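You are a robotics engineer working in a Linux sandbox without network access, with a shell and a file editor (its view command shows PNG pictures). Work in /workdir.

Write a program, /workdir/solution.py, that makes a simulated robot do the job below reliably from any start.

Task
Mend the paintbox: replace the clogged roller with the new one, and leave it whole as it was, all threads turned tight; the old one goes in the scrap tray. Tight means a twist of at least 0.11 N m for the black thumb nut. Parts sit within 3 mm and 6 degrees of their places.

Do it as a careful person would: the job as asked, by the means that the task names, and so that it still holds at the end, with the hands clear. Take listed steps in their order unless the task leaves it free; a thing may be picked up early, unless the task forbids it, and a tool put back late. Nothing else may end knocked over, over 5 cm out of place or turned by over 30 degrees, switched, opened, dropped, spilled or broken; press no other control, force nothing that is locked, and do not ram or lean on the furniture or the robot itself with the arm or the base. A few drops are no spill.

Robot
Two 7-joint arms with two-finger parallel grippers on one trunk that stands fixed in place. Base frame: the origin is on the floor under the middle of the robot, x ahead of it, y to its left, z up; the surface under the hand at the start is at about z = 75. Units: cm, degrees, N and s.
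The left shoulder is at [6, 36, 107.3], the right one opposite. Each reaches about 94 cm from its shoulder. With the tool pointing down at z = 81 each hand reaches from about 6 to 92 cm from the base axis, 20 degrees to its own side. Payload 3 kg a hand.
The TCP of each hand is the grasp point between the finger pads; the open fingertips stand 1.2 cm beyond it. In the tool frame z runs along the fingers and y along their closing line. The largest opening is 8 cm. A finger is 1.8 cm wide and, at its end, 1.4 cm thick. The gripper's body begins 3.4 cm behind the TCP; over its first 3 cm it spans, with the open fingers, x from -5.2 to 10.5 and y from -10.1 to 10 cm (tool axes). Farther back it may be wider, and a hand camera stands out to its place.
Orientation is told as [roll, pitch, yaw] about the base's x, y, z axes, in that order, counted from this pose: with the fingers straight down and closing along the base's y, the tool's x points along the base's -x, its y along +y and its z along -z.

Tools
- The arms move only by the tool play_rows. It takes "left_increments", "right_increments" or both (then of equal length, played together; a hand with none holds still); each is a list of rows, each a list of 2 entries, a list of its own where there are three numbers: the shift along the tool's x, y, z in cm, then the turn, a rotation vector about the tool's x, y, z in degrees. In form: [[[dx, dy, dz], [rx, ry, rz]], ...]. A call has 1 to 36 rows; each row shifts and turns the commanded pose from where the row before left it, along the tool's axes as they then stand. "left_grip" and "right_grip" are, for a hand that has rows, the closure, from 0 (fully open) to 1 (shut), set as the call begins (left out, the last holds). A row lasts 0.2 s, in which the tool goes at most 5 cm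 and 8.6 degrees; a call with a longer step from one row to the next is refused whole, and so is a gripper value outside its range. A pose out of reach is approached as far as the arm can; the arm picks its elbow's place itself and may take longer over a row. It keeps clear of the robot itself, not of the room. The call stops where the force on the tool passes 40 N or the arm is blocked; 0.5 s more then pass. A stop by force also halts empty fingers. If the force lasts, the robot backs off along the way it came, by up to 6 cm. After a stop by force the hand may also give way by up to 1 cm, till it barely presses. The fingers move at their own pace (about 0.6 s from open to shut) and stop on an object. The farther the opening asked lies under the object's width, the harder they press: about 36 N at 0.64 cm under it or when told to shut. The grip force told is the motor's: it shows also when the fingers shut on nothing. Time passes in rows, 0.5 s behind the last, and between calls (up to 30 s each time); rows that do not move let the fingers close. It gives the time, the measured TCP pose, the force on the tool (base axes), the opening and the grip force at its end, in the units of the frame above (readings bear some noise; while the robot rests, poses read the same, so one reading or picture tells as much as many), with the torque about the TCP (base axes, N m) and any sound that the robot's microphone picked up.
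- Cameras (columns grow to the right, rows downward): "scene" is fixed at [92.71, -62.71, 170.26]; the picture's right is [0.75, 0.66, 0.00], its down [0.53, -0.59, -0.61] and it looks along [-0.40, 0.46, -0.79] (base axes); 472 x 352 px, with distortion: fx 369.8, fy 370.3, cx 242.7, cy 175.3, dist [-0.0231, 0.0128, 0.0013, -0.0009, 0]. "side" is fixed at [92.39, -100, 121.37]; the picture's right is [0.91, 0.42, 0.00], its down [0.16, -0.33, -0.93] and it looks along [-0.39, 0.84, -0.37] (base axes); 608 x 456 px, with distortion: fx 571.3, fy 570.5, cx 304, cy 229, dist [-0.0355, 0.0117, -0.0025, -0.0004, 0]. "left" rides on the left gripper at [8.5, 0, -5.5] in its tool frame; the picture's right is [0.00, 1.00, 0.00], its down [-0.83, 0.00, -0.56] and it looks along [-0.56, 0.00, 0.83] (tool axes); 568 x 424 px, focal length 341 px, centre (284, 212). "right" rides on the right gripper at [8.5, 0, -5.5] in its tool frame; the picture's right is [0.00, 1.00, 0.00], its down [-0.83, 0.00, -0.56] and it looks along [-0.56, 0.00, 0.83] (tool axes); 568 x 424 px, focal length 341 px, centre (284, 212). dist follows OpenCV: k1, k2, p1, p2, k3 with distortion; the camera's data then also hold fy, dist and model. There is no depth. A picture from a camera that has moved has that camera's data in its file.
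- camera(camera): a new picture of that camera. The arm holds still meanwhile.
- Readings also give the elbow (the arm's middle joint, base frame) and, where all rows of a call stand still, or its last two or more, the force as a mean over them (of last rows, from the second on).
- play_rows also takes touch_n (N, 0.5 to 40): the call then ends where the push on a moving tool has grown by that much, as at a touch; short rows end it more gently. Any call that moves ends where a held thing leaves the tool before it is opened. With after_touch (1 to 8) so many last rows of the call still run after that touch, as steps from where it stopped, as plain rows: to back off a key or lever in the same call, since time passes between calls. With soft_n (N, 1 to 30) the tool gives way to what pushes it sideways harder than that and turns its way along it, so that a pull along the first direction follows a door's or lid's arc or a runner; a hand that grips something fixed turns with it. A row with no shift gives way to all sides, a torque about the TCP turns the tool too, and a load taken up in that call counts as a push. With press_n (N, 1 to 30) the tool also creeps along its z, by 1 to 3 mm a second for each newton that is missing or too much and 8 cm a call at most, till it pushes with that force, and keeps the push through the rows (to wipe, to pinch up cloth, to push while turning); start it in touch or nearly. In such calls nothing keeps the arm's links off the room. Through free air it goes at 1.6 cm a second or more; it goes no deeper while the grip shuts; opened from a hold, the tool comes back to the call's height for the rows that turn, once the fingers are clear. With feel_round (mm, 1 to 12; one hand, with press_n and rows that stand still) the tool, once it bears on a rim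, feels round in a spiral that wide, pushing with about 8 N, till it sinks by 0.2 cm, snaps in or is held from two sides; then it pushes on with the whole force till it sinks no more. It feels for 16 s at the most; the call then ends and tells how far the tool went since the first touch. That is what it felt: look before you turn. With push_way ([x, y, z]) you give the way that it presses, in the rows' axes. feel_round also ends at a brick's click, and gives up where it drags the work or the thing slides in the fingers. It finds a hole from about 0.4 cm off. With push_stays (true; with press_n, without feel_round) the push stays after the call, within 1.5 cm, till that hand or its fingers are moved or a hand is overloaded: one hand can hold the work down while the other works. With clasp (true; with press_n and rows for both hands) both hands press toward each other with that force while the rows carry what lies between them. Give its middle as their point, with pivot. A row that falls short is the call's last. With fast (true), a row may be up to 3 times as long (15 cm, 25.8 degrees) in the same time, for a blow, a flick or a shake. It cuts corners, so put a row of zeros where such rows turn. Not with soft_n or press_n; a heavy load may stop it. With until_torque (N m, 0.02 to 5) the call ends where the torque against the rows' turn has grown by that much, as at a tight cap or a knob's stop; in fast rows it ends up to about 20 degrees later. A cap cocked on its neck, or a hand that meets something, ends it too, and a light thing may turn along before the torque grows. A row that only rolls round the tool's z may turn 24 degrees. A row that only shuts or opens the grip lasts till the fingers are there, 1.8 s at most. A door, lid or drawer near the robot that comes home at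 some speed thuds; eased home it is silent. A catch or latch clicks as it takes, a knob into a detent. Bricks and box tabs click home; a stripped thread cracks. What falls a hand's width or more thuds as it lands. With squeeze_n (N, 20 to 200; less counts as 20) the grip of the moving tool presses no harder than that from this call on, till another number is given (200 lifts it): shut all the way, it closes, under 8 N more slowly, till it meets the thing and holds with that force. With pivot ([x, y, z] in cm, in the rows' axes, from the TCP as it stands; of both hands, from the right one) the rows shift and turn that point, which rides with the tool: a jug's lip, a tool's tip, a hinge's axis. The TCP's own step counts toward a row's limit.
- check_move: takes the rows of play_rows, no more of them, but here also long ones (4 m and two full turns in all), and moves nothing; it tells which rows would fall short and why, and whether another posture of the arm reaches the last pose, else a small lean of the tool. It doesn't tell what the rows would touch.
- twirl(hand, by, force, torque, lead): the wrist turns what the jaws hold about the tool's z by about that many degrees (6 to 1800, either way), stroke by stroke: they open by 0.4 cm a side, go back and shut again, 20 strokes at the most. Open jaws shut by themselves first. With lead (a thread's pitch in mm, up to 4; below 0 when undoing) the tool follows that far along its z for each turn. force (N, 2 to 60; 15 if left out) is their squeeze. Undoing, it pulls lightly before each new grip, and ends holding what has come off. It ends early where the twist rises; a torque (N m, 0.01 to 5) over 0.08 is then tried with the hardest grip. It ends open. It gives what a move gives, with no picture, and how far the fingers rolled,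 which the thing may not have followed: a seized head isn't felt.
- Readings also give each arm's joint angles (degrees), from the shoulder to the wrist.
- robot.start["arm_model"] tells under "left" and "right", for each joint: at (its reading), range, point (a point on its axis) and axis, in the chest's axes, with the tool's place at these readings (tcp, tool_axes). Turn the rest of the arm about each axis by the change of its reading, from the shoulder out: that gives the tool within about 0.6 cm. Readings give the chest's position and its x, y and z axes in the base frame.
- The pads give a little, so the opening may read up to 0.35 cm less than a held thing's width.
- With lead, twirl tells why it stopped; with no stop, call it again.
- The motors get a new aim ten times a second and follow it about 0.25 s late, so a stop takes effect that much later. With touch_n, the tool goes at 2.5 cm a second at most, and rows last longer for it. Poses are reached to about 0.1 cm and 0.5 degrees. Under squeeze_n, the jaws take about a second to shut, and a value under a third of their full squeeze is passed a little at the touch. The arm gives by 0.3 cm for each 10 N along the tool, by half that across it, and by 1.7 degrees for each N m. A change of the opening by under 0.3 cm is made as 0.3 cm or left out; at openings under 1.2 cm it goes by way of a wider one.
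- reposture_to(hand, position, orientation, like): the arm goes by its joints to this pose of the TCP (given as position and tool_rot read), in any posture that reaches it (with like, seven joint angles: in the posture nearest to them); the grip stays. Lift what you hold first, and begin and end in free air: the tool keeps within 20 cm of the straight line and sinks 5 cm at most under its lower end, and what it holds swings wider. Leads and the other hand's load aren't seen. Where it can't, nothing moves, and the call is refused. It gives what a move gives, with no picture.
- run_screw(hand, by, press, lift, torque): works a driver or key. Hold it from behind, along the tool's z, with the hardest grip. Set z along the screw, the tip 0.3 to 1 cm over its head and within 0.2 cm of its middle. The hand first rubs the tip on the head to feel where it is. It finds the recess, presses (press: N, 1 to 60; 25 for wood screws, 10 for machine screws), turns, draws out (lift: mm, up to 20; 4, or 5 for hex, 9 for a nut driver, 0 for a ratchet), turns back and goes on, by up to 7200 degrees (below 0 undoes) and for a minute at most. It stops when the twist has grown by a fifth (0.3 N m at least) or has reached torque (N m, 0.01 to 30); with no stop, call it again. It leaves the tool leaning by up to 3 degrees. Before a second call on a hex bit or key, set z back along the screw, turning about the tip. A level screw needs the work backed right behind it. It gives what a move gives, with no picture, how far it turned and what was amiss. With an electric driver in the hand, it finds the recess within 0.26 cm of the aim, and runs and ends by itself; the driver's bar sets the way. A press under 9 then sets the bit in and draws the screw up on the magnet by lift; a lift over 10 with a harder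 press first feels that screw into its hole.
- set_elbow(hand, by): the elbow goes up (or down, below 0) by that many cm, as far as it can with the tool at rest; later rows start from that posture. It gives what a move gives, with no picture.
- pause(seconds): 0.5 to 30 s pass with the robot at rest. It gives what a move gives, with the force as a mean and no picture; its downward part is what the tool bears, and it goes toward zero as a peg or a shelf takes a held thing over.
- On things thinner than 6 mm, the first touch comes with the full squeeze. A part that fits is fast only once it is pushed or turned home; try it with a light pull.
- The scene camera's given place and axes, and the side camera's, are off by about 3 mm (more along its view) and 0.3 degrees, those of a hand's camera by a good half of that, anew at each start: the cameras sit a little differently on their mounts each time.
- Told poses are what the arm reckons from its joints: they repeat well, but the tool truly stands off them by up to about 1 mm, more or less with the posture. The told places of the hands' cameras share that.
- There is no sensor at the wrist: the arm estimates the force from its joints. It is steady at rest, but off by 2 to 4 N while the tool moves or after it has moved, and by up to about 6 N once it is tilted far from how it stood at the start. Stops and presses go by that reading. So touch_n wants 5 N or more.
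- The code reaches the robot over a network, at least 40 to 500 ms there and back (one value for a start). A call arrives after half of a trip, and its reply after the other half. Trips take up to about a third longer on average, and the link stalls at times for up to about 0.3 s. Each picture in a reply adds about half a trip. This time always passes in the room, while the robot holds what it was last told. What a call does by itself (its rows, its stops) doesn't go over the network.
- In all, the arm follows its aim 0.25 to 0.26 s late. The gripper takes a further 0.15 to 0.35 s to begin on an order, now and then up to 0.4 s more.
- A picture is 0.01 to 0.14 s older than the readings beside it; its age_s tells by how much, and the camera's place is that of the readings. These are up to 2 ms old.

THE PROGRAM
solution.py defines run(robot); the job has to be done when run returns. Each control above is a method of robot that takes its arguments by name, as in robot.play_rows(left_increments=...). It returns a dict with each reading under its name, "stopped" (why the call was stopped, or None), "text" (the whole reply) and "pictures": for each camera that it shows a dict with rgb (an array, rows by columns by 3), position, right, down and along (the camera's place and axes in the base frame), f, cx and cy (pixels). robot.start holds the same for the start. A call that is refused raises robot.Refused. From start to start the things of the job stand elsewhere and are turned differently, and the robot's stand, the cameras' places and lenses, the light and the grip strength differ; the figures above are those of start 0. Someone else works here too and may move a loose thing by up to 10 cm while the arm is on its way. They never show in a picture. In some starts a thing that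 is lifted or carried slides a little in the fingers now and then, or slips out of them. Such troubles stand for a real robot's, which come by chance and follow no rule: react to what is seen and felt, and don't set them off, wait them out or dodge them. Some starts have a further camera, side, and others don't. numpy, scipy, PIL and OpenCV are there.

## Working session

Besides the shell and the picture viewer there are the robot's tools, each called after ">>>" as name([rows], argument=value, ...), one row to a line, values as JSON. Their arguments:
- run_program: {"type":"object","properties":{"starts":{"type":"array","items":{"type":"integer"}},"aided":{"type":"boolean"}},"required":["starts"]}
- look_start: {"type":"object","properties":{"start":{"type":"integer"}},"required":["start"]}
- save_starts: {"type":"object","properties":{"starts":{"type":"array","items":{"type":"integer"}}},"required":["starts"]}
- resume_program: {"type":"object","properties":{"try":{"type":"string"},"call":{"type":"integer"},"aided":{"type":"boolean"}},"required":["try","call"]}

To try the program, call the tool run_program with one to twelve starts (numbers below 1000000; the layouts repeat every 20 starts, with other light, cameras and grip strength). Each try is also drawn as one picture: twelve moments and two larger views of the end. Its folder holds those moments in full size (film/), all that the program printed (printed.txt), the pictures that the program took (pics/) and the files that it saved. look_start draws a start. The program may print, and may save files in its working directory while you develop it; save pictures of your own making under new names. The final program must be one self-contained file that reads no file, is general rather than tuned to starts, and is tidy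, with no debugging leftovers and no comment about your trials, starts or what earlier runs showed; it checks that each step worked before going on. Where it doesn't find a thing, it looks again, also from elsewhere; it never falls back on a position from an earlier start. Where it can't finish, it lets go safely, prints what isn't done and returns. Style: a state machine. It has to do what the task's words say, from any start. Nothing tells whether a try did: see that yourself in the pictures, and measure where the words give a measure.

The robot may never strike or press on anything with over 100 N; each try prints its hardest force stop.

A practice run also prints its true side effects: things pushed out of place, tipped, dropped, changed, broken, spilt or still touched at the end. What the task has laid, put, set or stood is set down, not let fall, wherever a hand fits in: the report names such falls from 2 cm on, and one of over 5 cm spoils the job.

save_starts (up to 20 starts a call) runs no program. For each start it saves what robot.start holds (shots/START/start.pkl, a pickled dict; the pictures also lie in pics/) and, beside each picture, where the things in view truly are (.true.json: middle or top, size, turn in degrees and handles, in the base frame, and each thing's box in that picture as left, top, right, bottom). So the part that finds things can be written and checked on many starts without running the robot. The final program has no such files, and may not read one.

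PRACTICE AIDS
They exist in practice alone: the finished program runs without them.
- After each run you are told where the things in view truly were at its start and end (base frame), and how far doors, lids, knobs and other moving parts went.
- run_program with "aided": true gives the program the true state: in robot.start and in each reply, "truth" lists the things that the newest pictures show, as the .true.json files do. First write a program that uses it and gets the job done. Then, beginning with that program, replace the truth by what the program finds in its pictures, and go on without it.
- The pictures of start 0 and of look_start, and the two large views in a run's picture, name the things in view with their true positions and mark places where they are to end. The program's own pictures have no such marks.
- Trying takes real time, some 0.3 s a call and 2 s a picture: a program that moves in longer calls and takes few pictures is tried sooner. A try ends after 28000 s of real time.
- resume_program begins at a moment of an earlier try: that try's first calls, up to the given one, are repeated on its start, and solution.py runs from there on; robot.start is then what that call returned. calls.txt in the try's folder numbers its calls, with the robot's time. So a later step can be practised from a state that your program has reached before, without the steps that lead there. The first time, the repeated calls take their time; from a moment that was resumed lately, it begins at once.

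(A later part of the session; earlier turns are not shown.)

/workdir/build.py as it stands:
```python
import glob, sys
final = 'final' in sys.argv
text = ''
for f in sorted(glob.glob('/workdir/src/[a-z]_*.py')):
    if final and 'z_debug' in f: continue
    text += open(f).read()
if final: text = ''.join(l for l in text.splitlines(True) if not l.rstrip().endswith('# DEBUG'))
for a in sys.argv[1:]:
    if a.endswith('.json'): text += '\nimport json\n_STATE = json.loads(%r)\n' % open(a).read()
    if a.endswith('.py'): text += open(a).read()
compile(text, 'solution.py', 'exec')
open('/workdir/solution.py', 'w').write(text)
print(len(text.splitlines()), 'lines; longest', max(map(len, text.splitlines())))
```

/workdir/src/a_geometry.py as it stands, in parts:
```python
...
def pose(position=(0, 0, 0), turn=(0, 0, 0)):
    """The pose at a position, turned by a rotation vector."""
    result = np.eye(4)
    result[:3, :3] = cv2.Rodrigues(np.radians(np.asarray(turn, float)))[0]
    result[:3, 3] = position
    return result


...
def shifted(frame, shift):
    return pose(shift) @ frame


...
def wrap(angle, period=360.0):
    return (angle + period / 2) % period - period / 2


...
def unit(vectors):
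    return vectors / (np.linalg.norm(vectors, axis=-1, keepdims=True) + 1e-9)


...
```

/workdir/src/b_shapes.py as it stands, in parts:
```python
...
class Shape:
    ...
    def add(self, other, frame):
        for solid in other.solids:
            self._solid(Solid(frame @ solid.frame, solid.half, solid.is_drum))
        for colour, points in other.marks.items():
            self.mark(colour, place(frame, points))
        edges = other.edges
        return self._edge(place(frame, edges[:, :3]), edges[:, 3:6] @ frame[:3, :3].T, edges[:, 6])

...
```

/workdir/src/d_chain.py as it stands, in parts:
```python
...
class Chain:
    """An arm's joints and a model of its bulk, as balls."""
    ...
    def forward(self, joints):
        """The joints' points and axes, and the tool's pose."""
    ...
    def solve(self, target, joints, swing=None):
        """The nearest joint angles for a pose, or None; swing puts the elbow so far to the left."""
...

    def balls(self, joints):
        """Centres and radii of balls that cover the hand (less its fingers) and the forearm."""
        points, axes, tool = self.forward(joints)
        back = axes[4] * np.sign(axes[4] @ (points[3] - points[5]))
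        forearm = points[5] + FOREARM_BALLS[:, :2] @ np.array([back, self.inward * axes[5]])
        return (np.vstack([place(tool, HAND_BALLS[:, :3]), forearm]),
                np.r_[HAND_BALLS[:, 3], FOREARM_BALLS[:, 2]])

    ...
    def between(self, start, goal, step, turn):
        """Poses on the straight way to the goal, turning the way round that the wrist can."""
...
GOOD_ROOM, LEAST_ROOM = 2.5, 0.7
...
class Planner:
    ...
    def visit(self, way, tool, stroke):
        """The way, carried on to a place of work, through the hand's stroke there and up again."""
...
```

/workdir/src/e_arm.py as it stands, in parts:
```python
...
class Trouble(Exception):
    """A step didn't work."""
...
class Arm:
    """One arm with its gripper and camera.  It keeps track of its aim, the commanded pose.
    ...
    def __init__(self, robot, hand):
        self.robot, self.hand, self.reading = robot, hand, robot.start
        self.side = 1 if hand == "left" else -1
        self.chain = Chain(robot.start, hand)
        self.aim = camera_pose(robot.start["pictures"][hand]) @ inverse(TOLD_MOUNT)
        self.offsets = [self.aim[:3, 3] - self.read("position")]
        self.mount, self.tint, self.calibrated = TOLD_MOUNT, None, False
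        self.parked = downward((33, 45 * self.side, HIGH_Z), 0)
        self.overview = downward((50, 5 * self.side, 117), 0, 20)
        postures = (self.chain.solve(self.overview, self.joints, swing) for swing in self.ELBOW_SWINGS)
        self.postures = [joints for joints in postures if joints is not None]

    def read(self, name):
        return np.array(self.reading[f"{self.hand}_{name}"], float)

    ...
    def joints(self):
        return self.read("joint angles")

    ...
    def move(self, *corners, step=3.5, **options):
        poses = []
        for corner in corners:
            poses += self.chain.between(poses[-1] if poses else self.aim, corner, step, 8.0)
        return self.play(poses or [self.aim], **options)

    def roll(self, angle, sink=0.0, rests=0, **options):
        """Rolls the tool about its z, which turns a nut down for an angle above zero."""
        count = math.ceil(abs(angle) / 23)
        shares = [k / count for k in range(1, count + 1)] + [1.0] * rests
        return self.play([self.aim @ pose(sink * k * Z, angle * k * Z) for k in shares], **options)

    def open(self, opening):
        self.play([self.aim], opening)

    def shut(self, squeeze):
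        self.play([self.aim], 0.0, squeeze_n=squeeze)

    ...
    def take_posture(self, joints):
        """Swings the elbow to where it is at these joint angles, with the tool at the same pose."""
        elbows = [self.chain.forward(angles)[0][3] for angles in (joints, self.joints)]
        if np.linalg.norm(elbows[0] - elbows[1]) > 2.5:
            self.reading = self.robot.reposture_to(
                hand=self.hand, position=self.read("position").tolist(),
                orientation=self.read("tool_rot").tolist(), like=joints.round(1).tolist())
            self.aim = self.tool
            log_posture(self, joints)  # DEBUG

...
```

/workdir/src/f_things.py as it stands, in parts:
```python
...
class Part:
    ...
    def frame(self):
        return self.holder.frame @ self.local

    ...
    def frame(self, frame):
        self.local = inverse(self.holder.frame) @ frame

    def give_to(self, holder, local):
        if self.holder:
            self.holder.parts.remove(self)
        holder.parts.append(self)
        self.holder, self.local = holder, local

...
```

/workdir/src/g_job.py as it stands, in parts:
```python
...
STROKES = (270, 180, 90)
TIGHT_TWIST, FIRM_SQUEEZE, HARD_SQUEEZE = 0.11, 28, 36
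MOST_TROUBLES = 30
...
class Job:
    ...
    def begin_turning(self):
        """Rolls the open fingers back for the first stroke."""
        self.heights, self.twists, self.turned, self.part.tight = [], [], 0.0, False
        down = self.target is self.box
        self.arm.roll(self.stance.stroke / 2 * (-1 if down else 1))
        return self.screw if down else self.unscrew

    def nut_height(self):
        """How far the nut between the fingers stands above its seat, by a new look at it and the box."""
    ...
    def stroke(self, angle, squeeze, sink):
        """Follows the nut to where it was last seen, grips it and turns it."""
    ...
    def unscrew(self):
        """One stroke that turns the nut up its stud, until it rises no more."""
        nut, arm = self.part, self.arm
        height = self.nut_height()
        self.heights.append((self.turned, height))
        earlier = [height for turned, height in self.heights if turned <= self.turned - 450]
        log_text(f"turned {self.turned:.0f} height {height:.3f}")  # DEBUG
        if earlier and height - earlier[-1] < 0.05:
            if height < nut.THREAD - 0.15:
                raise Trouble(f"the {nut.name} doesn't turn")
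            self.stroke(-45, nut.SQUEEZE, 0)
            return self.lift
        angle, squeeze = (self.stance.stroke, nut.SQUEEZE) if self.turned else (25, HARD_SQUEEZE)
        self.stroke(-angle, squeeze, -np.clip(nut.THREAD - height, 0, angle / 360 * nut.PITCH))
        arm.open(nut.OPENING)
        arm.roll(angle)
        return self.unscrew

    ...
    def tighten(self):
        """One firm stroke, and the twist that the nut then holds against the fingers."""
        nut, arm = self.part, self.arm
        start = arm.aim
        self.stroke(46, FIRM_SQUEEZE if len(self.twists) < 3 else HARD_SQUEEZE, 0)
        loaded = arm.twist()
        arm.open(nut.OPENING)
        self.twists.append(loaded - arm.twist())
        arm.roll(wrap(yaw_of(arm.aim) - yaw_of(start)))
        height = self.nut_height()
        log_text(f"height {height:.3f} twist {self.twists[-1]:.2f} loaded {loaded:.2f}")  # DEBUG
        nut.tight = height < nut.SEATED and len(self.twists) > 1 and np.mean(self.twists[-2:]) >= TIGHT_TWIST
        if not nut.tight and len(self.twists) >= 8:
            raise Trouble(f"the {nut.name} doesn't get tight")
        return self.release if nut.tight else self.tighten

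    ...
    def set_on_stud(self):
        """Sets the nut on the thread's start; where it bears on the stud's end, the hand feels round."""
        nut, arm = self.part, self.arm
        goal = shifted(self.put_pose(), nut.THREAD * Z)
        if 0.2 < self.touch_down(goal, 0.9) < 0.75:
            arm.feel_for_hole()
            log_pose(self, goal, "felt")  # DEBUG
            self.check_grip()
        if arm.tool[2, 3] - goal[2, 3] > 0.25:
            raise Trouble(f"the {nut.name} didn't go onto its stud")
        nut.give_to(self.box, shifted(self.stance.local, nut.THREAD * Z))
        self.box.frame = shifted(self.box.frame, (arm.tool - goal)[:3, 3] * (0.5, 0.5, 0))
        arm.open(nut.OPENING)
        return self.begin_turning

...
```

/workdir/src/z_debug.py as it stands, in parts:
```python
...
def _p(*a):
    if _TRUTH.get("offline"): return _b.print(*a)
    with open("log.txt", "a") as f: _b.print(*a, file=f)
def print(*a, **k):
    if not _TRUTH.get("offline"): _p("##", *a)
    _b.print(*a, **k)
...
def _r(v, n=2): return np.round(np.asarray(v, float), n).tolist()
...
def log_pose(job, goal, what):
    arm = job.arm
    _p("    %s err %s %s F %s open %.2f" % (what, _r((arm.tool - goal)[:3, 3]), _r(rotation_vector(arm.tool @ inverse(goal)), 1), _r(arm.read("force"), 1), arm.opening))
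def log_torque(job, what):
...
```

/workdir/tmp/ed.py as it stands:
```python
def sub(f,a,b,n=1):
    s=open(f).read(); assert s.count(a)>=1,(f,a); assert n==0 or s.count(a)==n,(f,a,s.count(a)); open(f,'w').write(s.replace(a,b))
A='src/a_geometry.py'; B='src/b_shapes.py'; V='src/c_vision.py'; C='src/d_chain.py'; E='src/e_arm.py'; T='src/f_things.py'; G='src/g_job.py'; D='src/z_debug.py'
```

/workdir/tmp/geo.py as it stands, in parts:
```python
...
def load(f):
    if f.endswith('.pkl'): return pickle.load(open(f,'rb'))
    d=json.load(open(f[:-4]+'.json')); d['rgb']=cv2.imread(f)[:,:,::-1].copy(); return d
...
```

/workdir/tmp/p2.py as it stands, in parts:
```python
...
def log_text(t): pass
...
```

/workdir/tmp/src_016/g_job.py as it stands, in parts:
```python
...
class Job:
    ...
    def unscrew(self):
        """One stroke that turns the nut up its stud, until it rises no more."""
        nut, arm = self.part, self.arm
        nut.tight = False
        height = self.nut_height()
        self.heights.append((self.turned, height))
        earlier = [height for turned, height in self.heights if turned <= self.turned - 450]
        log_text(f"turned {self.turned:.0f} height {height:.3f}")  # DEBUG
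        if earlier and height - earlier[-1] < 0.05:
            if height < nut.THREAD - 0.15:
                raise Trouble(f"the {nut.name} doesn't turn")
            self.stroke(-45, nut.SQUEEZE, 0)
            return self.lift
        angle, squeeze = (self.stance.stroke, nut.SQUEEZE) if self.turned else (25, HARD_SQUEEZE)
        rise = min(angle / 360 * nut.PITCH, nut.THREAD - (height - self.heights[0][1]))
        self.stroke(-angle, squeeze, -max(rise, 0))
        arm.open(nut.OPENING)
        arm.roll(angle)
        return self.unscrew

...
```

```bash
cd /workdir; cat > tmp/k1.py <<'EOF'
exec(open('tmp/lib.py').read())
rec,start=pickle.load(open('runs/022_start40/rec.pkl','rb'))
np.set_printoptions(linewidth=200,suppress=True)
def psi(ch,j):
    p,_,t=ch.forward(j); s,e,w=p[0],p[3],p[5]; n=unit(w-s); up=unit(Z-n*(n@Z)); return np.degrees(np.arctan2((e-s)@np.cross(up,n),(e-s)@up))
for hand,seq in rec:
    ch=Chain(start,hand); j=seq[0][0]; print(hand, j.round(), 'psi %.0f'%psi(ch,j))
    for (j0,a0),(j1,a1) in zip(seq,seq[1:]):
        j=j0
        for t in ch.between(a0,a1,5,25):
            j=ch.solve(t,j) if j is not None else None
        print('   ',j1.round(),'psi %.0f'%psi(ch,j1),' pred',None if j is None else (j.round(),round(psi(ch,j))))
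EOF
python3 tmp/k1.py
```

```text
left [12.  7. 20. 93.  8. 97. 32.] psi 3
    [ 20.  12.  23. 129.  -7.  40.  34.] psi 5  pred (array([ 20.,  12.,  24., 129.,  -7.,  40.,  34.]), 5)
    [ 12.  13.  32. 129. -10.  40. -40.] psi 7  pred (array([ 12.,  13.,  32., 129., -10.,  41., -39.]), 7)
    [ 26.  11.  18. 129.  -5.  40.  77.] psi 3  pred (array([ 25.,  11.,  18., 129.,  -5.,  40.,  77.]), 3)
    [ 24. -12.  16. 158.   6.  34.  34.] psi -3  pred (array([ 23., -13.,  17., 158.,   7.,  34.,  34.]), -4)
    [ 15.  12.  10. 127.  -3.  40.  88.] psi 2  pred (array([ 14.,  12.,  13., 128.,  -4.,  41.,  89.]), 3)
    [ 26.  17.  25. 122. -10.  43.  58.] psi 7  pred (array([ 26.,  17.,  25., 123., -10.,  43.,  58.]), 7)
    [12.  8. 20. 93.  8. 97. 32.] psi 3  pred (array([11.,  8., 22., 93.,  8., 97., 33.]), 3)
left [ 144.  -24. -100.   93.  -10.   97.   47.] psi 28
    [ 157.  -28. -112.  127.  -36.   48.   53.] psi 26  pred (array([ 158.,  -26., -114.,  128.,  -34.,   46.,   52.]), 24)
    [ 150.  -42. -103.  126.  -52.   56.  -12.] psi 41  pred (array([ 150.,  -41., -103.,  126.,  -51.,   56.,  -12.]), 40)
    [ 158.  -26. -114.  128.  -34.   46.   97.] psi 24  pred None
    [104. -31. -71. 155. -44.  44.  70.] psi 29  pred (array([101., -28., -68., 156., -40.,  43.,  68.]), 26)
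    [ 146.  -24. -119.  126.  -30.   46.  107.] psi 21  pred (array([ 149.,  -22., -122.,  127.,  -27.,   45.,  105.]), 18)
    [ 164.  -43. -107.  119.  -50.   58.   83.] psi 41  pred None
    [143. -41. -87.  92. -24. 101.  58.] psi 49  pred (array([143., -41., -87.,  92., -24., 101.,  59.]), 49)
left [145. -49. -82.  91. -31. 105.  64.] psi 60
    [147. -55. -97. 124. -63.  66.  68.] psi 55  pred (array([147., -54., -97., 124., -62.,  66.,  68.]), 54)
    [147. -64. -93. 123. -69.  74.  -4.] psi 64  pred (array([147., -65., -93., 124., -70.,  74.,  -3.]), 65)
    [ 149.  -48. -100.  125.  -57.   61.  111.] psi 47  pred (array([ 148.,  -48., -100.,  125.,  -57.,   61.,  111.]), 48)
    [113. -54. -80. 153. -64.  63.  83.] psi 54  pred (array([113., -53., -80., 153., -63.,  62.,  83.]), 52)
    [ 135.  -40. -105.  124.  -49.   55.  119.] psi 39  pred None
    [ 161.  -50. -103.  118.  -57.   62.   86.] psi 48  pred None
    [144. -47. -83.  91. -29. 104.  62.] psi 58  pred (array([144., -47., -83.,  92., -29., 104.,  63.]), 57)
left [-83. -28.  96.  91.  32. 105.  13.] psi -33
    [-65. -37. 106. 126.  46.  53.  -3.] psi -35  pred (array([-65., -37., 106., 126.,  46.,  53.,  -3.]), -35)
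    [-74. -24. 116. 127.  32.  46. -69.] psi -22  pred (array([-73., -24., 116., 128.,  32.,  46., -68.]), -22)
    [-62. -45. 101. 125.  54.  59.  38.] psi -44  pred (array([-62., -45., 101., 125.,  54.,  59.,  38.]), -44)
    [-31. -38.  76. 154.  52.  50.   2.] psi -38  pred (array([-30., -37.,  75., 155.,  50.,  49.,   3.]), -36)
    [-81. -46. 102. 123.  55.  60.  50.] psi -45  pred (array([-81., -45., 102., 124.,  54.,  59.,  51.]), -44)
    [-64. -39. 110. 119.  46.  56.  20.] psi -37  pred (array([-64., -40., 110., 120.,  47.,  55.,  20.]), -37)
    [-84. -25. 100.  91.  30. 104.  16.] psi -29  pred (array([-83., -24., 100.,  92.,  29., 104.,  16.]), -28)
right [12.  8. 21. 93.  8. 96. 33.] psi -3
    [ 17.  -2.  26. 119.   1.  62.  28.] psi 1  pred (array([ 17.,  -2.,  26., 120.,   1.,  62.,  28.]), 1)
    [ 18.  -2.  25. 120.   1.  62. -47.] psi 1  pred (array([ 18.,  -2.,  25., 120.,   1.,  62., -47.]), 1)
    [ 17.  -2.  26. 120.   1.  62.  73.] psi 1  pred (array([ 16.,  -2.,  27., 120.,   1.,  62.,  73.]), 1)
    [ 21. -30.  16. 146.   9.  63.  31.] psi 10  pred (array([ 20., -31.,  17., 146.,  10.,  64.,  31.]), 11)
    [  6.  -0.  20. 118.   0.  63.  86.] psi 0  pred (array([  4.,  -1.,  22., 118.,   0.,  63.,  86.]), 0)
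    [ 19.   4.  32. 113.  -2.  63.  52.] psi -2  pred (array([ 19.,   4.,  33., 113.,  -2.,  64.,  52.]), -2)
    [ 9.  8. 24. 93.  8. 96. 33.] psi -4  pred (array([ 9.,  8., 24., 93.,  8., 97., 33.]), -4)
right [ 97.  25. -80.  92.  30. 104.  15.] psi 29
    [133.  27. -98. 118.  29.  68.   8.] psi 29  pred (array([135.,  23., -98., 119.,  25.,  67.,  10.]), 25)
    [ 144.   10. -103.  119.   11.   63.  -55.] psi 11  pred (array([ 144.,   10., -103.,  119.,   11.,   63.,  -54.]), 11)
    [130.  38. -99. 117.  39.  74.  46.] psi 42  pred (array([130.,  37., -99., 117.,  38.,  74.,  46.]), 41)
    [ 153.   55. -126.  143.   43.   80.    2.] psi 53  pred None
    [ 107.   50. -100.  114.   49.   82.   52.] psi 55  pred (array([108.,  46., -99., 115.,  46.,  79.,  54.]), 51)
    [127.  45. -95. 110.  46.  79.  20.] psi 50  pred (array([128.,  45., -95., 110.,  46.,  79.,  20.]), 50)
    [ 98.  32. -86.  91.  35. 107.  11.] psi 38  pred (array([ 98.,  31., -86.,  91.,  35., 107.,  11.]), 38)
right [-33.  20.  75.  93.  -6.  96.  44.] psi -23
    [-54.  11. 101. 119. -12.  64.  38.] psi -12  pred (array([-67.,   6., 112., 120.,  -6.,  63.,  33.]), -6)
    [-45.  29.  98. 118. -31.  70. -24.] psi -32  pred (array([-45.,  29.,  98., 118., -31.,  69., -24.]), -32)
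    [-60.   7. 106. 119.  -7.  63.  79.] psi -7  pred (array([-63.,   7., 109., 120.,  -7.,  63.,  79.]), -7)
    [-84.  47. 131. 144. -35.  74.  69.] psi -42  pred (array([-82.,  48., 130., 144., -37.,  75.,  70.]), -44)
    [-66.   9.  95. 118. -10.  63.  93.] psi -9  pred (array([-68.,   8.,  96., 118.,  -9.,  63.,  93.]), -9)
    [-24.  16.  80. 112. -17.  66.  63.] psi -17  pred (array([-24.,  15.,  80., 113., -16.,  65.,  62.]), -16)
    [-36.  25.  81.  93. -10.  97.  48.] psi -29  pred (array([-35.,  24.,  80.,  93.,  -9.,  97.,  47.]), -28)
```

```bash
cd /workdir; python3 - <<'EOF'
exec(open('tmp/ed.py').read())
sub(C,'''    def balls(self, joints):''','''    @staticmethod
    def unwound(joints):
        """Of the shoulder's two ways to hold the same posture, the one farther from its limits."""
        twin = np.r_[wrap(joints[0] + 180), -joints[1], wrap(joints[2] + 180), joints[3:]]
        return min(joints, twin, key=lambda angles: np.abs(angles[:3]).max())

    def balls(self, joints):''')
sub(E,"self.postures = [joints for joints in postures if joints is not None]","self.postures = [Chain.unwound(joints) for joints in postures if joints is not None]")
sub(E,'''        elbows = [self.chain.forward(angles)[0][3] for angles in (joints, self.joints)]
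        if np.linalg.norm(elbows[0] - elbows[1]) > 2.5:''','''        if np.abs(joints - self.joints).max() > 6:''')
sub(G,'''        """Rolls the open fingers back for the first stroke."""
        self.heights, self.twists, self.turned, self.part.tight = [], [], 0.0, False
        down = self.target is self.box
        self.arm.roll(self.stance.stroke / 2 * (-1 if down else 1))
''','''        """Rolls the open fingers back for the longest stroke that the arm has room for as it stands."""
        arm, planner = self.arm, self.planner(self.arm)
        strokes = [stroke for stroke in STROKES if stroke <= self.stance.stroke
                   and planner.visit(arm.way, arm.aim, stroke).room > LEAST_ROOM]
        if not strokes:
            raise Trouble(f"the hand has no room to turn the {self.part.name}")
        self.stance = self.stance._replace(stroke=strokes[0])
        self.heights, self.twists, self.turned = [], [], 0.0
        down = self.target is self.box
        arm.roll(self.stance.stroke / 2 * (-1 if down else 1))
''')
sub(G,'''        self.box.frame = shifted(self.box.frame, (arm.tool - goal)[:3, 3] * (0.5, 0.5, 0))
''','''        nut.tight = False
        self.box.frame = shifted(self.box.frame, (arm.tool - goal)[:3, 3] * (0.5, 0.5, 0))
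''')
sub(G,'''        height = self.nut_height()
        self.heights.append((self.turned, height))
        earlier = [height for turned, height in self.heights if turned <= self.turned - 450]''','''        height, nut.tight = self.nut_height(), False
        self.heights.append((self.turned, height))
        earlier = [height for turned, height in self.heights if turned <= self.turned - 450]''')
sub(G,"TIGHT_TWIST, FIRM_SQUEEZE, HARD_SQUEEZE = 0.11, 28, 36","TIGHT_TWIST, HARD_SQUEEZE = 0.11, 38")
sub(G,"FIRM_SQUEEZE if len(self.twists) < 3 else HARD_SQUEEZE","HARD_SQUEEZE")
sub(G,"np.mean(self.twists[-2:])","np.mean(self.twists[-3:])")
sub(G,'"""One firm stroke,','"""One hard stroke,')
sub(D,'''_r(arm.read("force"), 1), arm.opening))''','''_r(arm.read("force"), 1), arm.opening), "J", _r(arm.joints, 0))''')
sub(G,"        self.stance = self.stance._replace(stroke=strokes[0])\n","        log_text(f\"stroke {self.stance.stroke} -> {strokes[0]}\")  # DEBUG\n        self.stance = self.stance._replace(stroke=strokes[0])\n")
EOF
python3 build.py; python3 - <<'EOF'
exec(open('tmp/lib.py').read())
class R: pass
r=R(); r.start=pickle.load(open('shots/0/start.pkl','rb'))
for h in ('left','right'):
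    a=Arm(r,h)
    for j in a.postures: print(h,j.round(),_r((a.chain.forward(j)[2]-a.overview)[:3,3]),_r(a.chain.forward(j)[0][3],0))
EOF
python3 tmp/p2.py
```

```text
1810 lines; longest 241
left [ 46.   7. -16.  93.  12.  97.  29.] [0.0, 0.01, -0.0] [16.0, 29.0, 138.0]
left [-35.  23.  78.  93.  -8.  97.  46.] [-0.0, 0.0, -0.0] [22.0, 37.0, 136.0]
left [-35.  53. 100.  91. -34. 106.  66.] [0.0, 0.0, -0.0] [31.0, 43.0, 128.0]
left [-82. -28.  97.  91.  32. 105.  13.] [0.0, 0.02, -0.03] [12.0, 20.0, 135.0]
right [ 46.   7. -16.  93.  12.  97.  29.] [-0.0, -0.0, 0.0] [16.0, -29.0, 138.0]
right [-82. -28.  97.  91.  32. 105.  13.] [-0.0, -0.0, -0.01] [12.0, -20.0, 135.0]
right [-35.  23.  78.  93.  -8.  97.  46.] [0.01, 0.0, -0.0] [22.0, -37.0, 136.0]
0 - P L0:2.7/270 L10:2.9/180 L0:5.8/0 L10:2.4/0^ L0:5.4/0 L0:5.9/0 L10:2.6/270 L0:2.7/270
1 - P L10:2.7/270 L0:3.2/270 L0:2.4/0^ L0:2.5/0^ L0:2.5/0 L0:2.4/0^ L0:3.2/270 L10:2.6/270
2 L P L0:3.6/270 L0:4.9/270 L0:3.7/0 R0:5.4/0 (5s) R10:3.9/0 R0:4.7/0 R0:2.7/270 L0:2.9/270
3 L P L0:2.7/270 L0:2.5/270 L0:2.4/0 L0:3.7/0 L0:5.3/0 L10:2.5/0^ L0:2.5/270 L0:2.7/270
4 L P L0:5.6/270 L0:5.3/270 L0:2.9/0 L0:4.7/0 R0:4.4/0 R10:3.6/0 R0:4.2/270 R0:6.1/270
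5 - P L0:2.9/270 L0:2.8/270 L10:2.5/0 L0:3.9/0 L0:5.3/0 L10:2.6/0 L0:2.8/270 L0:2.9/270
6 - P L0:2.5/270 L0:4.4/270 L0:3.9/0 L0:3.4/0 L0:5.4/0 L0:6.2/0 L0:4.0/270 L10:2.7/270
7 L P L0:3.7/270 L0:4.4/270 L0:7.2/0 L0:5.0/0 L0:4.4/0 L0:3.2/0 L0:4.4/270 L0:3.2/270
8 L P L0:4.9/270 R0:4.0/270 R0:3.7/0 R0:5.4/0 R0:2.6/0 R0:3.7/0 R0:4.0/270 R0:4.6/270
9 - P L0:3.6/270 L0:2.5/270 L0:2.9/0 L10:2.5/0 L0:5.3/0 L0:2.9/0 L0:2.5/270 L0:3.6/270
10 L P L0:5.7/270 R0:3.1/270 R0:3.8/0 R0:5.3/0 R0:3.0/0 R0:3.9/0 R0:2.9/270 R0:3.6/270
11 L P L0:4.2/270 L-10:2.3/180 L0:6.4/0 L0:4.7/0 R0:5.4/0 R0:6.5/0 L-10:2.3/180 L0:4.0/270
12 - P L10:3.0/180 L0:3.6/270 L0:2.7/0^ L-10:2.2/0^ (5s) L0:3.7/0 L0:2.7/0^ L0:3.6/270 L10:2.9/180
13 L P L0:3.5/270 L0:3.7/270 L0:4.1/0 L0:5.0/0 L0:2.7/0 L0:5.0/0 L0:3.7/270 L0:3.6/270
14 L P L0:4.1/270 L0:3.4/270 L0:2.9/0 L0:2.5/0 L0:4.4/0 L0:2.9/0 L0:3.3/270 L0:4.1/270
15 L P L0:3.8/270 L0:3.1/270 L10:2.6/0^ L10:2.5/0^ L0:2.6/0 L10:2.9/0 L0:2.7/270 L0:3.8/270
16 - P L10:2.6/180 L0:4.6/270 L0:2.7/0^ L0:4.1/0 L0:4.2/0 L10:2.8/0^ L0:4.7/270 L20:2.9/180
17 - P R0:2.8/270 L0:4.4/270 L10:2.5/0^ L0:2.5/0 L0:5.3/0 L0:2.5/0^ L0:4.3/270 L10:2.5/270
18 L P L0:3.6/270 L0:3.1/270 L0:4.0/0 L10:2.4/0^ L0:5.1/0 L0:4.0/0 L0:3.1/270 L0:3.6/270
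19 - P L0:4.2/270 L0:5.0/270 L0:8.0/0 L10:2.8/0 L0:5.3/0 L0:3.4/0 L0:4.9/270 L0:3.8/270
```

```bash
cd /workdir; cat > tmp/drop.py <<'EOF'

class Dropper(Job):
    done = set()
    def lift(self):
        part, arm = self.part, self.arm
        key = (part.name, self.target.name)
        if key in self.done or part.astray:
            return super().lift()
        self.done.add(key)
        rng = np.random.default_rng(int(abs(self.box.frame[0, 3]) * 1000) % 1000 + len(self.done))
        self.hand.frame = arm.tool
        part.give_to(self.hand, self.grip)
        arm.move(shifted(arm.aim, (2.2 if part in self.nuts or part is self.cover else 2.6) * Z), step=0.4)
        if part in self.nuts:
            pitch, spin, off = rng.choice([0, 25, 60] if self.target is self.table else [30, 60, 70]), 0, rng.uniform(-0.5, 0.5, 2)
        else:
            pitch, spin, off = rng.uniform(-4, 4), rng.uniform(-8, 8), rng.uniform(-0.45, 0.45, 2)
        arm.move(shifted(arm.aim, (*off, 0)) @ pose(turn=spin * Z) @ pose(turn=pitch * Y))
        _p("    DROP", key, pitch, spin, off)
        arm.open(part.OPENING + 0.6)
        arm.move(shifted(arm.aim, 1.5 * Z)); arm.shut(20)
        raise Trouble("the held thing left the tool")

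def run(robot):
    Dropper(robot).run()
EOF
python3 build.py tmp/drop.py
```

```text
1835 lines; longest 241
```

>>> run_program(starts=[40,43,47], aided=true)

```text
start 40: the program ran to its end; ended at 661 s after 445 calls; force stops 0; side effects: none; picture: runs/023_start40/film.png
truly, at the start (base frame, cm): paintbox middle [48.9, 2.5, 77.8], turned 44.0 degrees; new roller middle [56.2, -17.4, 77.7], turned 81.0 degrees; roller cover middle [48.9, 2.5, 80.0], turned 44.0 degrees; black thumb nut middle [45.2, -1.1, 80.2], turned 44.0 degrees; black thumb nut middle [52.6, 6.2, 80.2], turned 44.0 degrees; clogged roller middle [48.9, 2.5, 78.4], turned 44.0 degrees; scrap tin top [39.8, 23.2, 75.4], turned -59.0 degrees; rivet press ram middle [69.0, 30.0, 89.5], slid to -0.0 (shut 0.0, open 2.6); rivet press lever middle [72.8, 33.4, 103.9], turned to -0.0 degrees (shut 0.0, open 55.0); brown whisker middle [58.8, 20.4, 75.6], turned -62.0 degrees; crooked brown whisker middle [60.9, 20.9, 75.6], turned 144.0 degrees; brown nose middle [60.1, 18.1, 75.5], turned 96.0 degrees; brown cat holder middle [59.4, 18.0, 75.3], turned 96.0 degrees; brown whisker middle [59.4, 15.5, 75.6], turned 74.0 degrees; brown whisker middle [61.3, 15.7, 75.6], turned -62.0 degrees; roller rest middle [56.2, -17.4, 76.4], turned 81.0 degrees
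truly, at the end (base frame, cm): 
truly, parts that move: rivet press ram slides from 0 (shut) to 26 (open) mm: -0 at the start, -0 to -0 on the way, -0 at the end; rivet press lever turns from 0 (shut) to 55 (open) degrees: -0 at the start, -0 to -0 on the way, -0 at the end; hot stamp lever turns from 0 (shut) to 55 (open) degrees: -0 at the start, -0 to -0 on the way, -0 at the end
Trouble in state lift: the held thing left the tool
Trouble in state lift: the held thing left the tool
Trouble in state plan: neither arm has room to move the first nut
Trouble in state plan: neither arm has room to move the first nut
Trouble in state plan: neither arm has room to move the first nut
Trouble in state plan: neither arm has room to move the first nut
Trouble in state plan: neither arm has room to move the first nut
Trouble in state plan: neither arm has room to move the first nut
Trouble in state plan: neither arm has room to move the first nut
Trouble in state plan: neither arm has room to move the first nut
Trouble in state plan: neither arm has room to move the first nut
Trouble in state plan: neither arm has room to move the first nut
Trouble in state plan: neither arm has room to move the first nut
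Trouble in state plan: neither arm has room to move the first nut
Trouble in state plan: neither arm has room to move the first nut
Trouble in state plan: neither arm has room to move the first nut
Trouble in state plan: neither arm has room to move the first nut
Trouble in state plan: neither arm has room to move the first nut
Trouble in state plan: neither arm has room to move the first nut
Trouble in state plan: neither arm has room to move the first nut
Trouble in state plan: neither arm has room to move the first nut
Trouble in state plan: neither arm has room to move the first nut
Trouble in state plan: neither arm has room to move the first nut
Trouble in state plan: neither arm has room to move the first nut
Trouble in state plan: neither arm has room to move the first nut
Trouble in state plan: neither arm has room to move the first nut
Trouble in state plan: neither arm has room to move the first nut
Trouble in state plan: neither arm has room to move the first nut
Trouble in state plan: neither arm has room to move the first nut
Trouble in state plan: neither arm has room to move the first nut
Trouble in state plan: neither arm has room to move the first nut
Not finished. Still to be done: the first nut, the cover, the clogged roller, the new roller

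start 43: the program ran to its end; ended at 2034 s after 1127 calls; force stops 0; side effects: none; picture: runs/023_start43/film.png
truly, at the start (base frame, cm): paintbox middle [44.7, -5.4, 77.8], turned 78.0 degrees; new roller middle [56.6, -15.7, 77.7], turned 69.0 degrees; roller cover middle [44.7, -5.4, 80.0], turned 78.0 degrees; black thumb nut middle [43.7, -10.5, 80.2], turned 78.0 degrees; black thumb nut middle [45.7, -0.3, 80.2], turned 78.0 degrees; clogged roller middle [44.7, -5.4, 78.4], turned 78.0 degrees; scrap tin top [44.7, 14.5, 75.4], turned -76.0 degrees; rivet press ram middle [69.0, 25.0, 89.5], slid to -0.0 (shut 0.0, open 2.6); rivet press lever middle [72.8, 28.4, 103.9], turned to -0.0 degrees (shut 0.0, open 55.0); brown whisker middle [59.4, 10.5, 75.6], turned 74.0 degrees; scrap tray middle [44.7, 14.5, 76.4], turned -76.0 degrees; brown whisker middle [58.8, 15.5, 75.6], turned -62.0 degrees; brown nose middle [60.1, 13.1, 75.5], turned 96.0 degrees; brown cat holder middle [59.3, 13.0, 75.3], turned 96.0 degrees; brown whisker middle [61.3, 10.7, 75.6], turned -62.0 degrees; crooked brown whisker middle [60.9, 15.9, 75.6], turned 144.0 degrees
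truly, at the end (base frame, cm): paintbox middle [44.7, -5.4, 77.8], turned 78.0 degrees; new roller middle [44.6, -5.3, 78.4], turned 78.0 degrees; roller cover middle [44.7, -5.3, 80.0], turned 78.0 degrees; black thumb nut middle [43.6, -10.5, 80.2], turned 89.0 degrees; black thumb nut middle [45.8, -0.3, 80.2], turned -90.0 degrees; clogged roller middle [44.2, 14.7, 77.0], turned 13.0 degrees; scrap tin top [44.3, 14.5, 75.4], turned -77.0 degrees; leaflet middle [40.3, -50.7, 88.3], turned -88.0 degrees; hot stamp lever middle [71.9, 52.6, 105.0], turned to -0.0 degrees (shut 0.0, open 55.0)
truly, parts that move: rivet press ram slides from 0 (shut) to 26 (open) mm: -0 at the start, -0 to -0 on the way, -0 at the end; rivet press lever turns from 0 (shut) to 55 (open) degrees: -0 at the start, -0 to -0 on the way, -0 at the end; hot stamp lever turns from 0 (shut) to 55 (open) degrees: -0 at the start, -0 to -0 on the way, -0 at the end
Trouble in state lift: the held thing left the tool
Trouble in state lift: the held thing left the tool
Trouble in state carry: stopped in row 17 (left hand): the held thing left the tool; the commanded pose is now the measured one
Trouble in state lift: the held thing left the tool
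Trouble in state carry: stopped in row 24 (left hand): the held thing left the tool; the commanded pose is now the measured one
Trouble in state lift: the held thing left the tool
Trouble in state lift: the held thing left the tool
Trouble in state lift: the held thing left the tool
Trouble in state lift: the held thing left the tool
Trouble in state lift: the held thing left the tool
The paintbox is mended.

start 47: the program ran to its end; ended at 1553 s after 977 calls; force stops 0; side effects: none; picture: runs/023_start47/film.png
truly, at the start (base frame, cm): paintbox middle [63.5, 1.4, 77.8], turned 93.0 degrees; new roller middle [68.6, -12.2, 77.7], turned 80.0 degrees; roller cover middle [63.5, 1.4, 80.0], turned 93.0 degrees; black thumb nut middle [63.8, -3.7, 80.2], turned 93.0 degrees; black thumb nut middle [63.2, 6.6, 80.2], turned 93.0 degrees; clogged roller middle [63.5, 1.4, 78.4], turned 93.0 degrees; scrap tin top [58.4, 26.7, 75.4], turned -107.0 degrees; scrap tray middle [58.4, 26.7, 76.4], turned -107.0 degrees; rivet press ram middle [84.0, 30.0, 89.5], slid to -0.0 (shut 0.0, open 2.6); rivet press lever middle [87.8, 33.4, 103.9], turned to -0.0 degrees (shut 0.0, open 55.0); brown whisker middle [73.8, 20.4, 75.6], turned -62.0 degrees; crooked brown whisker middle [75.9, 20.9, 75.6], turned 144.0 degrees; brown nose middle [75.1, 18.1, 75.5], turned 96.0 degrees; brown cat holder middle [74.4, 18.0, 75.3], turned 96.0 degrees; brown whisker middle [74.4, 15.5, 75.6], turned 74.0 degrees; brown whisker middle [76.3, 15.7, 75.6], turned -62.0 degrees
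truly, at the end (base frame, cm): paintbox middle [63.4, 1.4, 77.8], turned 93.0 degrees; new roller middle [63.4, 1.4, 78.4], turned 93.0 degrees; roller cover middle [63.5, 1.4, 80.0], turned 93.0 degrees; black thumb nut middle [47.5, -1.2, 75.7], turned 39.0 degrees; black thumb nut middle [47.3, 6.0, 75.7], turned 1.0 degrees; clogged roller middle [58.4, 27.0, 77.0], turned 73.0 degrees; scrap tin top [58.4, 26.7, 75.4], turned -107.0 degrees; leaflet middle [52.0, -41.2, 88.3], turned -90.0 degrees
truly, parts that move: rivet press ram slides from 0 (shut) to 26 (open) mm: -0 at the start, -0 to -0 on the way, -0 at the end; rivet press lever turns from 0 (shut) to 55 (open) degrees: -0 at the start, -0 to -0 on the way, -0 at the end
Trouble in state lift: the held thing left the tool
Trouble in state approach: the fingers met something beside the second nut
Trouble in state approach: the fingers met something beside the second nut
Trouble in state lift: the held thing left the tool
Trouble in state lift: the held thing left the tool
Trouble in state lift: the held thing left the tool
Trouble in state lift: the held thing left the tool
Trouble in state lift: the held thing left the tool
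Trouble in state approach: the cover isn't where it was
Trouble in state lift: the held thing left the tool
Trouble in state set_on_stud: the paintbox isn't where it was
Trouble in state set_on_stud: the paintbox isn't where it was
Trouble in state set_on_stud: the paintbox isn't where it was
Trouble in state set_on_stud: the paintbox isn't where it was
Trouble in state set_on_stud: the paintbox isn't where it was
Trouble in state set_on_stud: the paintbox isn't where it was
Trouble in state set_on_stud: the paintbox isn't where it was
Trouble in state set_on_stud: the paintbox isn't where it was
Trouble in state set_on_stud: the paintbox isn't where it was
Trouble in state search: stopped in row 16 (left hand): the held thing left the tool; the commanded pose is now the measured one
Trouble in state approach: the first nut isn't where it was
Trouble in state plan: neither arm has room to move the first nut
Trouble in state plan: neither arm has room to move the first nut
Trouble in state plan: neither arm has room to move the first nut
Trouble in state plan: neither arm has room to move the first nut
Trouble in state plan: neither arm has room to move the first nut
Trouble in state plan: neither arm has room to move the first nut
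Trouble in state plan: neither arm has room to move the first nut
Trouble in state plan: neither arm has room to move the first nut
Trouble in state plan: neither arm has room to move the first nut
Trouble in state plan: neither arm has room to move the first nut
Not finished. Still to be done: the first nut, the second nut
```

```bash
cd /workdir; cat > tmp/tr.sh <<'EOF'
#!/bin/bash
# tr.sh RUN from to : log lines without the stroke noise
grep -n "" runs/$1/log.txt | sed -n "$2,$3p" | grep -v -e "box moved" -e " height " -e "posture " -e " far " | cut -c1-${W:-175}
EOF
chmod +x tmp/tr.sh; grep -n -e DROP -e settled runs/023_start40/log.txt | cut -c1-170; n=$(grep -n DROP runs/023_start40/log.txt | sed -n 2p | cut -d: -f1); tmp/tr.sh 023_start40 $n $((n+28)); echo; grep -n -e DROP -e settled -e "^## " runs/023_start47/log.txt | cut -c1-150 | head -48
```

```text
69:    DROP ('second nut', 'table') 60 0 [0.32659582 0.43224909]
119:    settled second nut in table [71.44, 12.39, 76.06] axis [0.26, 0.97, -0.0] astray True
199:    DROP ('first nut', 'table') 60 0 [-0.32723738 -0.11749414]
220:    settled first nut in table [53.12, 8.18, 75.64] axis [0.71, 0.7, -0.02] astray True
199:    DROP ('first nut', 'table') 60 0 [-0.32723738 -0.11749414]
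200:## Trouble in state lift: the held thing left the tool
201:494 RECOVER first nut left
202:497 SEARCH first nut left
208:    v57 close first nut [50.41, 9.24, 76.14] yaw -47.1 s0.78 c0.94 v1.00 m0.76 axis [-0.67, 0.72, -0.21] 
209:    v57 close first nut [50.41, 9.24, 76.14] yaw -47.1 s0.53 c0.31 v1.00 m0.30 axis [-0.67, 0.72, -0.21] 
210:    v57 close first nut [44.52, 5.6, 80.57] yaw 119.0 s0.57 c0.54 v1.00 m0.42 axis [0.48, -0.87, -0.0] 
211:    v57 close first nut [44.52, 5.6, 80.57] yaw 119.0 s0.26 c0.34 v1.00 m0.15 axis [0.48, -0.87, -0.0] 
212:    v57 close first nut [47.12, 7.52, 80.64] yaw -39.4 s0.44 c0.65 v1.00 m0.36 axis [-0.77, 0.63, 0.02] 
213:    v57 close first nut [47.12, 7.52, 80.64] yaw -39.4 s0.41 c0.71 v1.00 m0.35 axis [-0.77, 0.63, 0.02] 
214:    v57 close first nut [53.12, 8.18, 75.64] yaw -135.3 s0.00 c0.00 v0.00 m0.00 axis [0.71, 0.7, -0.02] 
215:    v57 close first nut [53.12, 8.18, 75.64] yaw -135.3 s0.74 c0.76 v1.00 m0.64 axis [0.71, 0.7, -0.02] 
216:    v57 close first nut [44.93, 3.37, 75.78] yaw -37.9 s0.52 c0.54 v1.00 m0.38 axis [-0.79, 0.61, -0.07] 
217:    v57 close first nut [44.93, 3.37, 75.78] yaw -37.9 s0.59 c0.69 v1.00 m0.49 axis [-0.79, 0.61, -0.07] 
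218:    v57 close first nut [51.98, 9.74, 80.67] yaw 43.5 s0.12 c0.00 v0.36 m0.00 axis [-0.73, -0.69, 0.04] 
219:    v57 close first nut [51.98, 9.74, 80.67] yaw 43.5 s0.49 c0.50 v1.00 m0.34 axis [-0.73, -0.69, 0.04] 
220:    settled first nut in table [53.12, 8.18, 75.64] axis [0.71, 0.7, -0.02] astray True
221:518 CHOOSE first nut left
222:533 PLAN first nut left
223:## Trouble in state plan: neither arm has room to move the first nut
224:533 RECOVER first nut left
225:536 CHOOSE first nut left
226:538 PLAN first nut left
227:## Trouble in state plan: neither arm has room to move the first nut

69:    DROP ('second nut', 'table') 25 0 [-0.33666326  0.07697944]
70:## Trouble in state lift: the held thing left the tool
90:    settled second nut in table [65.62, 5.07, 80.55] axis [0.95, 0.31, -0.0] astray True
98:## Trouble in state approach: the fingers met something beside the second nut
107:## Trouble in state approach: the fingers met something beside the second nut
189:    DROP ('first nut', 'table') 25 0 [0.15542011 0.48712687]
190:## Trouble in state lift: the held thing left the tool
210:    settled first nut in table [64.24, -2.35, 80.17] axis [0.01, -0.06, 1.0] astray True
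240:    DROP ('cover', 'table') -3.6408022638180926 -6.398027555846223 [-0.39546092  0.20387083]
241:## Trouble in state lift: the held thing left the tool
256:    settled cover in table [56.2, -0.05, 75.38] axis [0.03, 1.0, 0.01] astray True
285:    DROP ('clogged roller', 'scrap tray') 0.8407844111221667 -4.202846627952907 [0.3520039  0.43258337]
286:## Trouble in state lift: the held thing left the tool
306:    settled clogged roller in table [63.75, 1.44, 78.87] axis [-0.99, -0.07, -0.15] astray True
337:    DROP ('new roller', 'paintbox') -2.705037096991628 7.329083601956217 [ 0.28399704 -0.40634166]
338:## Trouble in state lift: the held thing left the tool
356:    settled new roller in table [69.05, -12.54, 78.05] axis [-0.92, 0.37, -0.14] astray True
408:    DROP ('cover', 'paintbox') -1.8288034737176782 6.197522524563659 [0.29108913 0.03833749]
409:## Trouble in state lift: the held thing left the tool
425:    settled cover in table [47.75, -4.94, 75.0] axis [0.1, 1.0, 0.0] astray True
433:## Trouble in state approach: the cover isn't where it was
449:    settled cover in table [45.38, -9.99, 75.04] axis [0.11, 0.99, 0.0] astray True
500:    DROP ('first nut', 'paintbox') 60 0 [-0.10725109 -0.42910483]
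501:## Trouble in state lift: the held thing left the tool
521:    settled first nut in table [50.85, 9.45, 75.7] axis [0.04, -0.04, 1.0] astray True
560:## Trouble in state set_on_stud: the paintbox isn't where it was
574:## Trouble in state set_on_stud: the paintbox isn't where it was
588:## Trouble in state set_on_stud: the paintbox isn't where it was
603:## Trouble in state set_on_stud: the paintbox isn't where it was
617:## Trouble in state set_on_stud: the paintbox isn't where it was
631:## Trouble in state set_on_stud: the paintbox isn't where it was
645:## Trouble in state set_on_stud: the paintbox isn't where it was
659:## Trouble in state set_on_stud: the paintbox isn't where it was
673:## Trouble in state set_on_stud: the paintbox isn't where it was
677:## Trouble in state search: stopped in row 16 (left hand): the held thing left the tool; the commanded pose is now the measured one
697:    settled first nut in table [63.27, 2.1, 80.11] axis [-0.01, -0.12, 0.99] astray True
705:## Trouble in state approach: the first nut isn't where it was
725:    settled first nut in table [64.82, 8.61, 75.86] axis [0.05, -1.0, -0.0] astray True
728:## Trouble in state plan: neither arm has room to move the first nut
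732:## Trouble in state plan: neither arm has room to move the first nut
736:## Trouble in state plan: neither arm has room to move the first nut
740:## Trouble in state plan: neither arm has room to move the first nut
744:## Trouble in state plan: neither arm has room to move the first nut
748:## Trouble in state plan: neither arm has room to move the first nut
752:## Trouble in state plan: neither arm has room to move the first nut
756:## Trouble in state plan: neither arm has room to move the first nut
760:## Trouble in state plan: neither arm has room to move the first nut
764:## Trouble in state plan: neither arm has room to move the first nut
```

```bash
cd /workdir; grep -n -e DROP -e settled -e "^## " -e '!!' runs/023_start43/log.txt | cut -c1-160
```

```text
66:    DROP ('second nut', 'table') 25 0 [-0.23451594  0.28275033]
67:## Trouble in state lift: the held thing left the tool
87:    settled second nut in table [54.93, 10.43, 76.09] axis [0.38, 0.92, 0.01] astray True
169:    DROP ('first nut', 'table') 0 0 [ 0.1200381  -0.24469263]
170:## Trouble in state lift: the held thing left the tool
181:    settled first nut in table [44.62, -24.04, 75.7] axis [0.0, -0.0, 1.0] astray True
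193:    !! 573.0 stopped in row 17 (left hand): the held thing left the tool; the commanded pose is now the measured one
194:## Trouble in state carry: stopped in row 17 (left hand): the held thing left the tool; the commanded pose is now the measured one
214:    settled first nut in table [33.11, 10.56, 75.63] axis [-0.0, -0.03, 1.0] astray True
243:    DROP ('cover', 'table') -2.7434098260720168 -3.0592289399881754 [ 0.12993727 -0.24843929]
244:## Trouble in state lift: the held thing left the tool
260:    settled cover in table [51.28, -5.34, 75.41] axis [0.23, 0.97, -0.01] astray True
273:    !! 748.1 heard: thud | stopped in row 24 (left hand): the held thing left the tool; the commanded pose is now the measured one
274:## Trouble in state carry: stopped in row 24 (left hand): the held thing left the tool; the commanded pose is now the measured one
289:    settled cover in table [43.76, 27.89, 75.0] axis [-0.95, -0.3, -0.0] astray True
319:    DROP ('clogged roller', 'scrap tray') -1.2028908422892997 -1.2016463356450764 [-0.43421741 -0.39670287]
320:## Trouble in state lift: the held thing left the tool
340:    settled clogged roller in paintbox [44.57, -5.32, 78.43] axis [-0.98, 0.21, 0.0] astray False
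373:    DROP ('new roller', 'paintbox') 0.1594666713623516 -0.017759331868834494 [ 0.41144131 -0.11082544]
374:## Trouble in state lift: the held thing left the tool
392:    settled new roller in table [56.77, -15.69, 77.93] axis [-0.92, 0.37, -0.11] astray True
444:    DROP ('cover', 'paintbox') -0.7033873118874405 0.9856817851667952 [-0.33290971  0.34567295]
445:## Trouble in state lift: the held thing left the tool
461:    settled cover in table [44.68, 37.77, 74.99] axis [-1.0, 0.02, 0.0] astray True
524:    DROP ('first nut', 'paintbox') 70 0 [ 0.39949348 -0.15496388]
525:## Trouble in state lift: the held thing left the tool
545:    settled first nut in table [56.39, 5.55, 75.73] axis [0.0, -0.01, 1.0] astray True
638:    DROP ('second nut', 'paintbox') 60 0 [0.40108286 0.19957371]
639:## Trouble in state lift: the held thing left the tool
659:    settled second nut in table [34.77, 4.5, 76.07] axis [-0.54, -0.84, -0.0] astray True
743:## The paintbox is mended.
```

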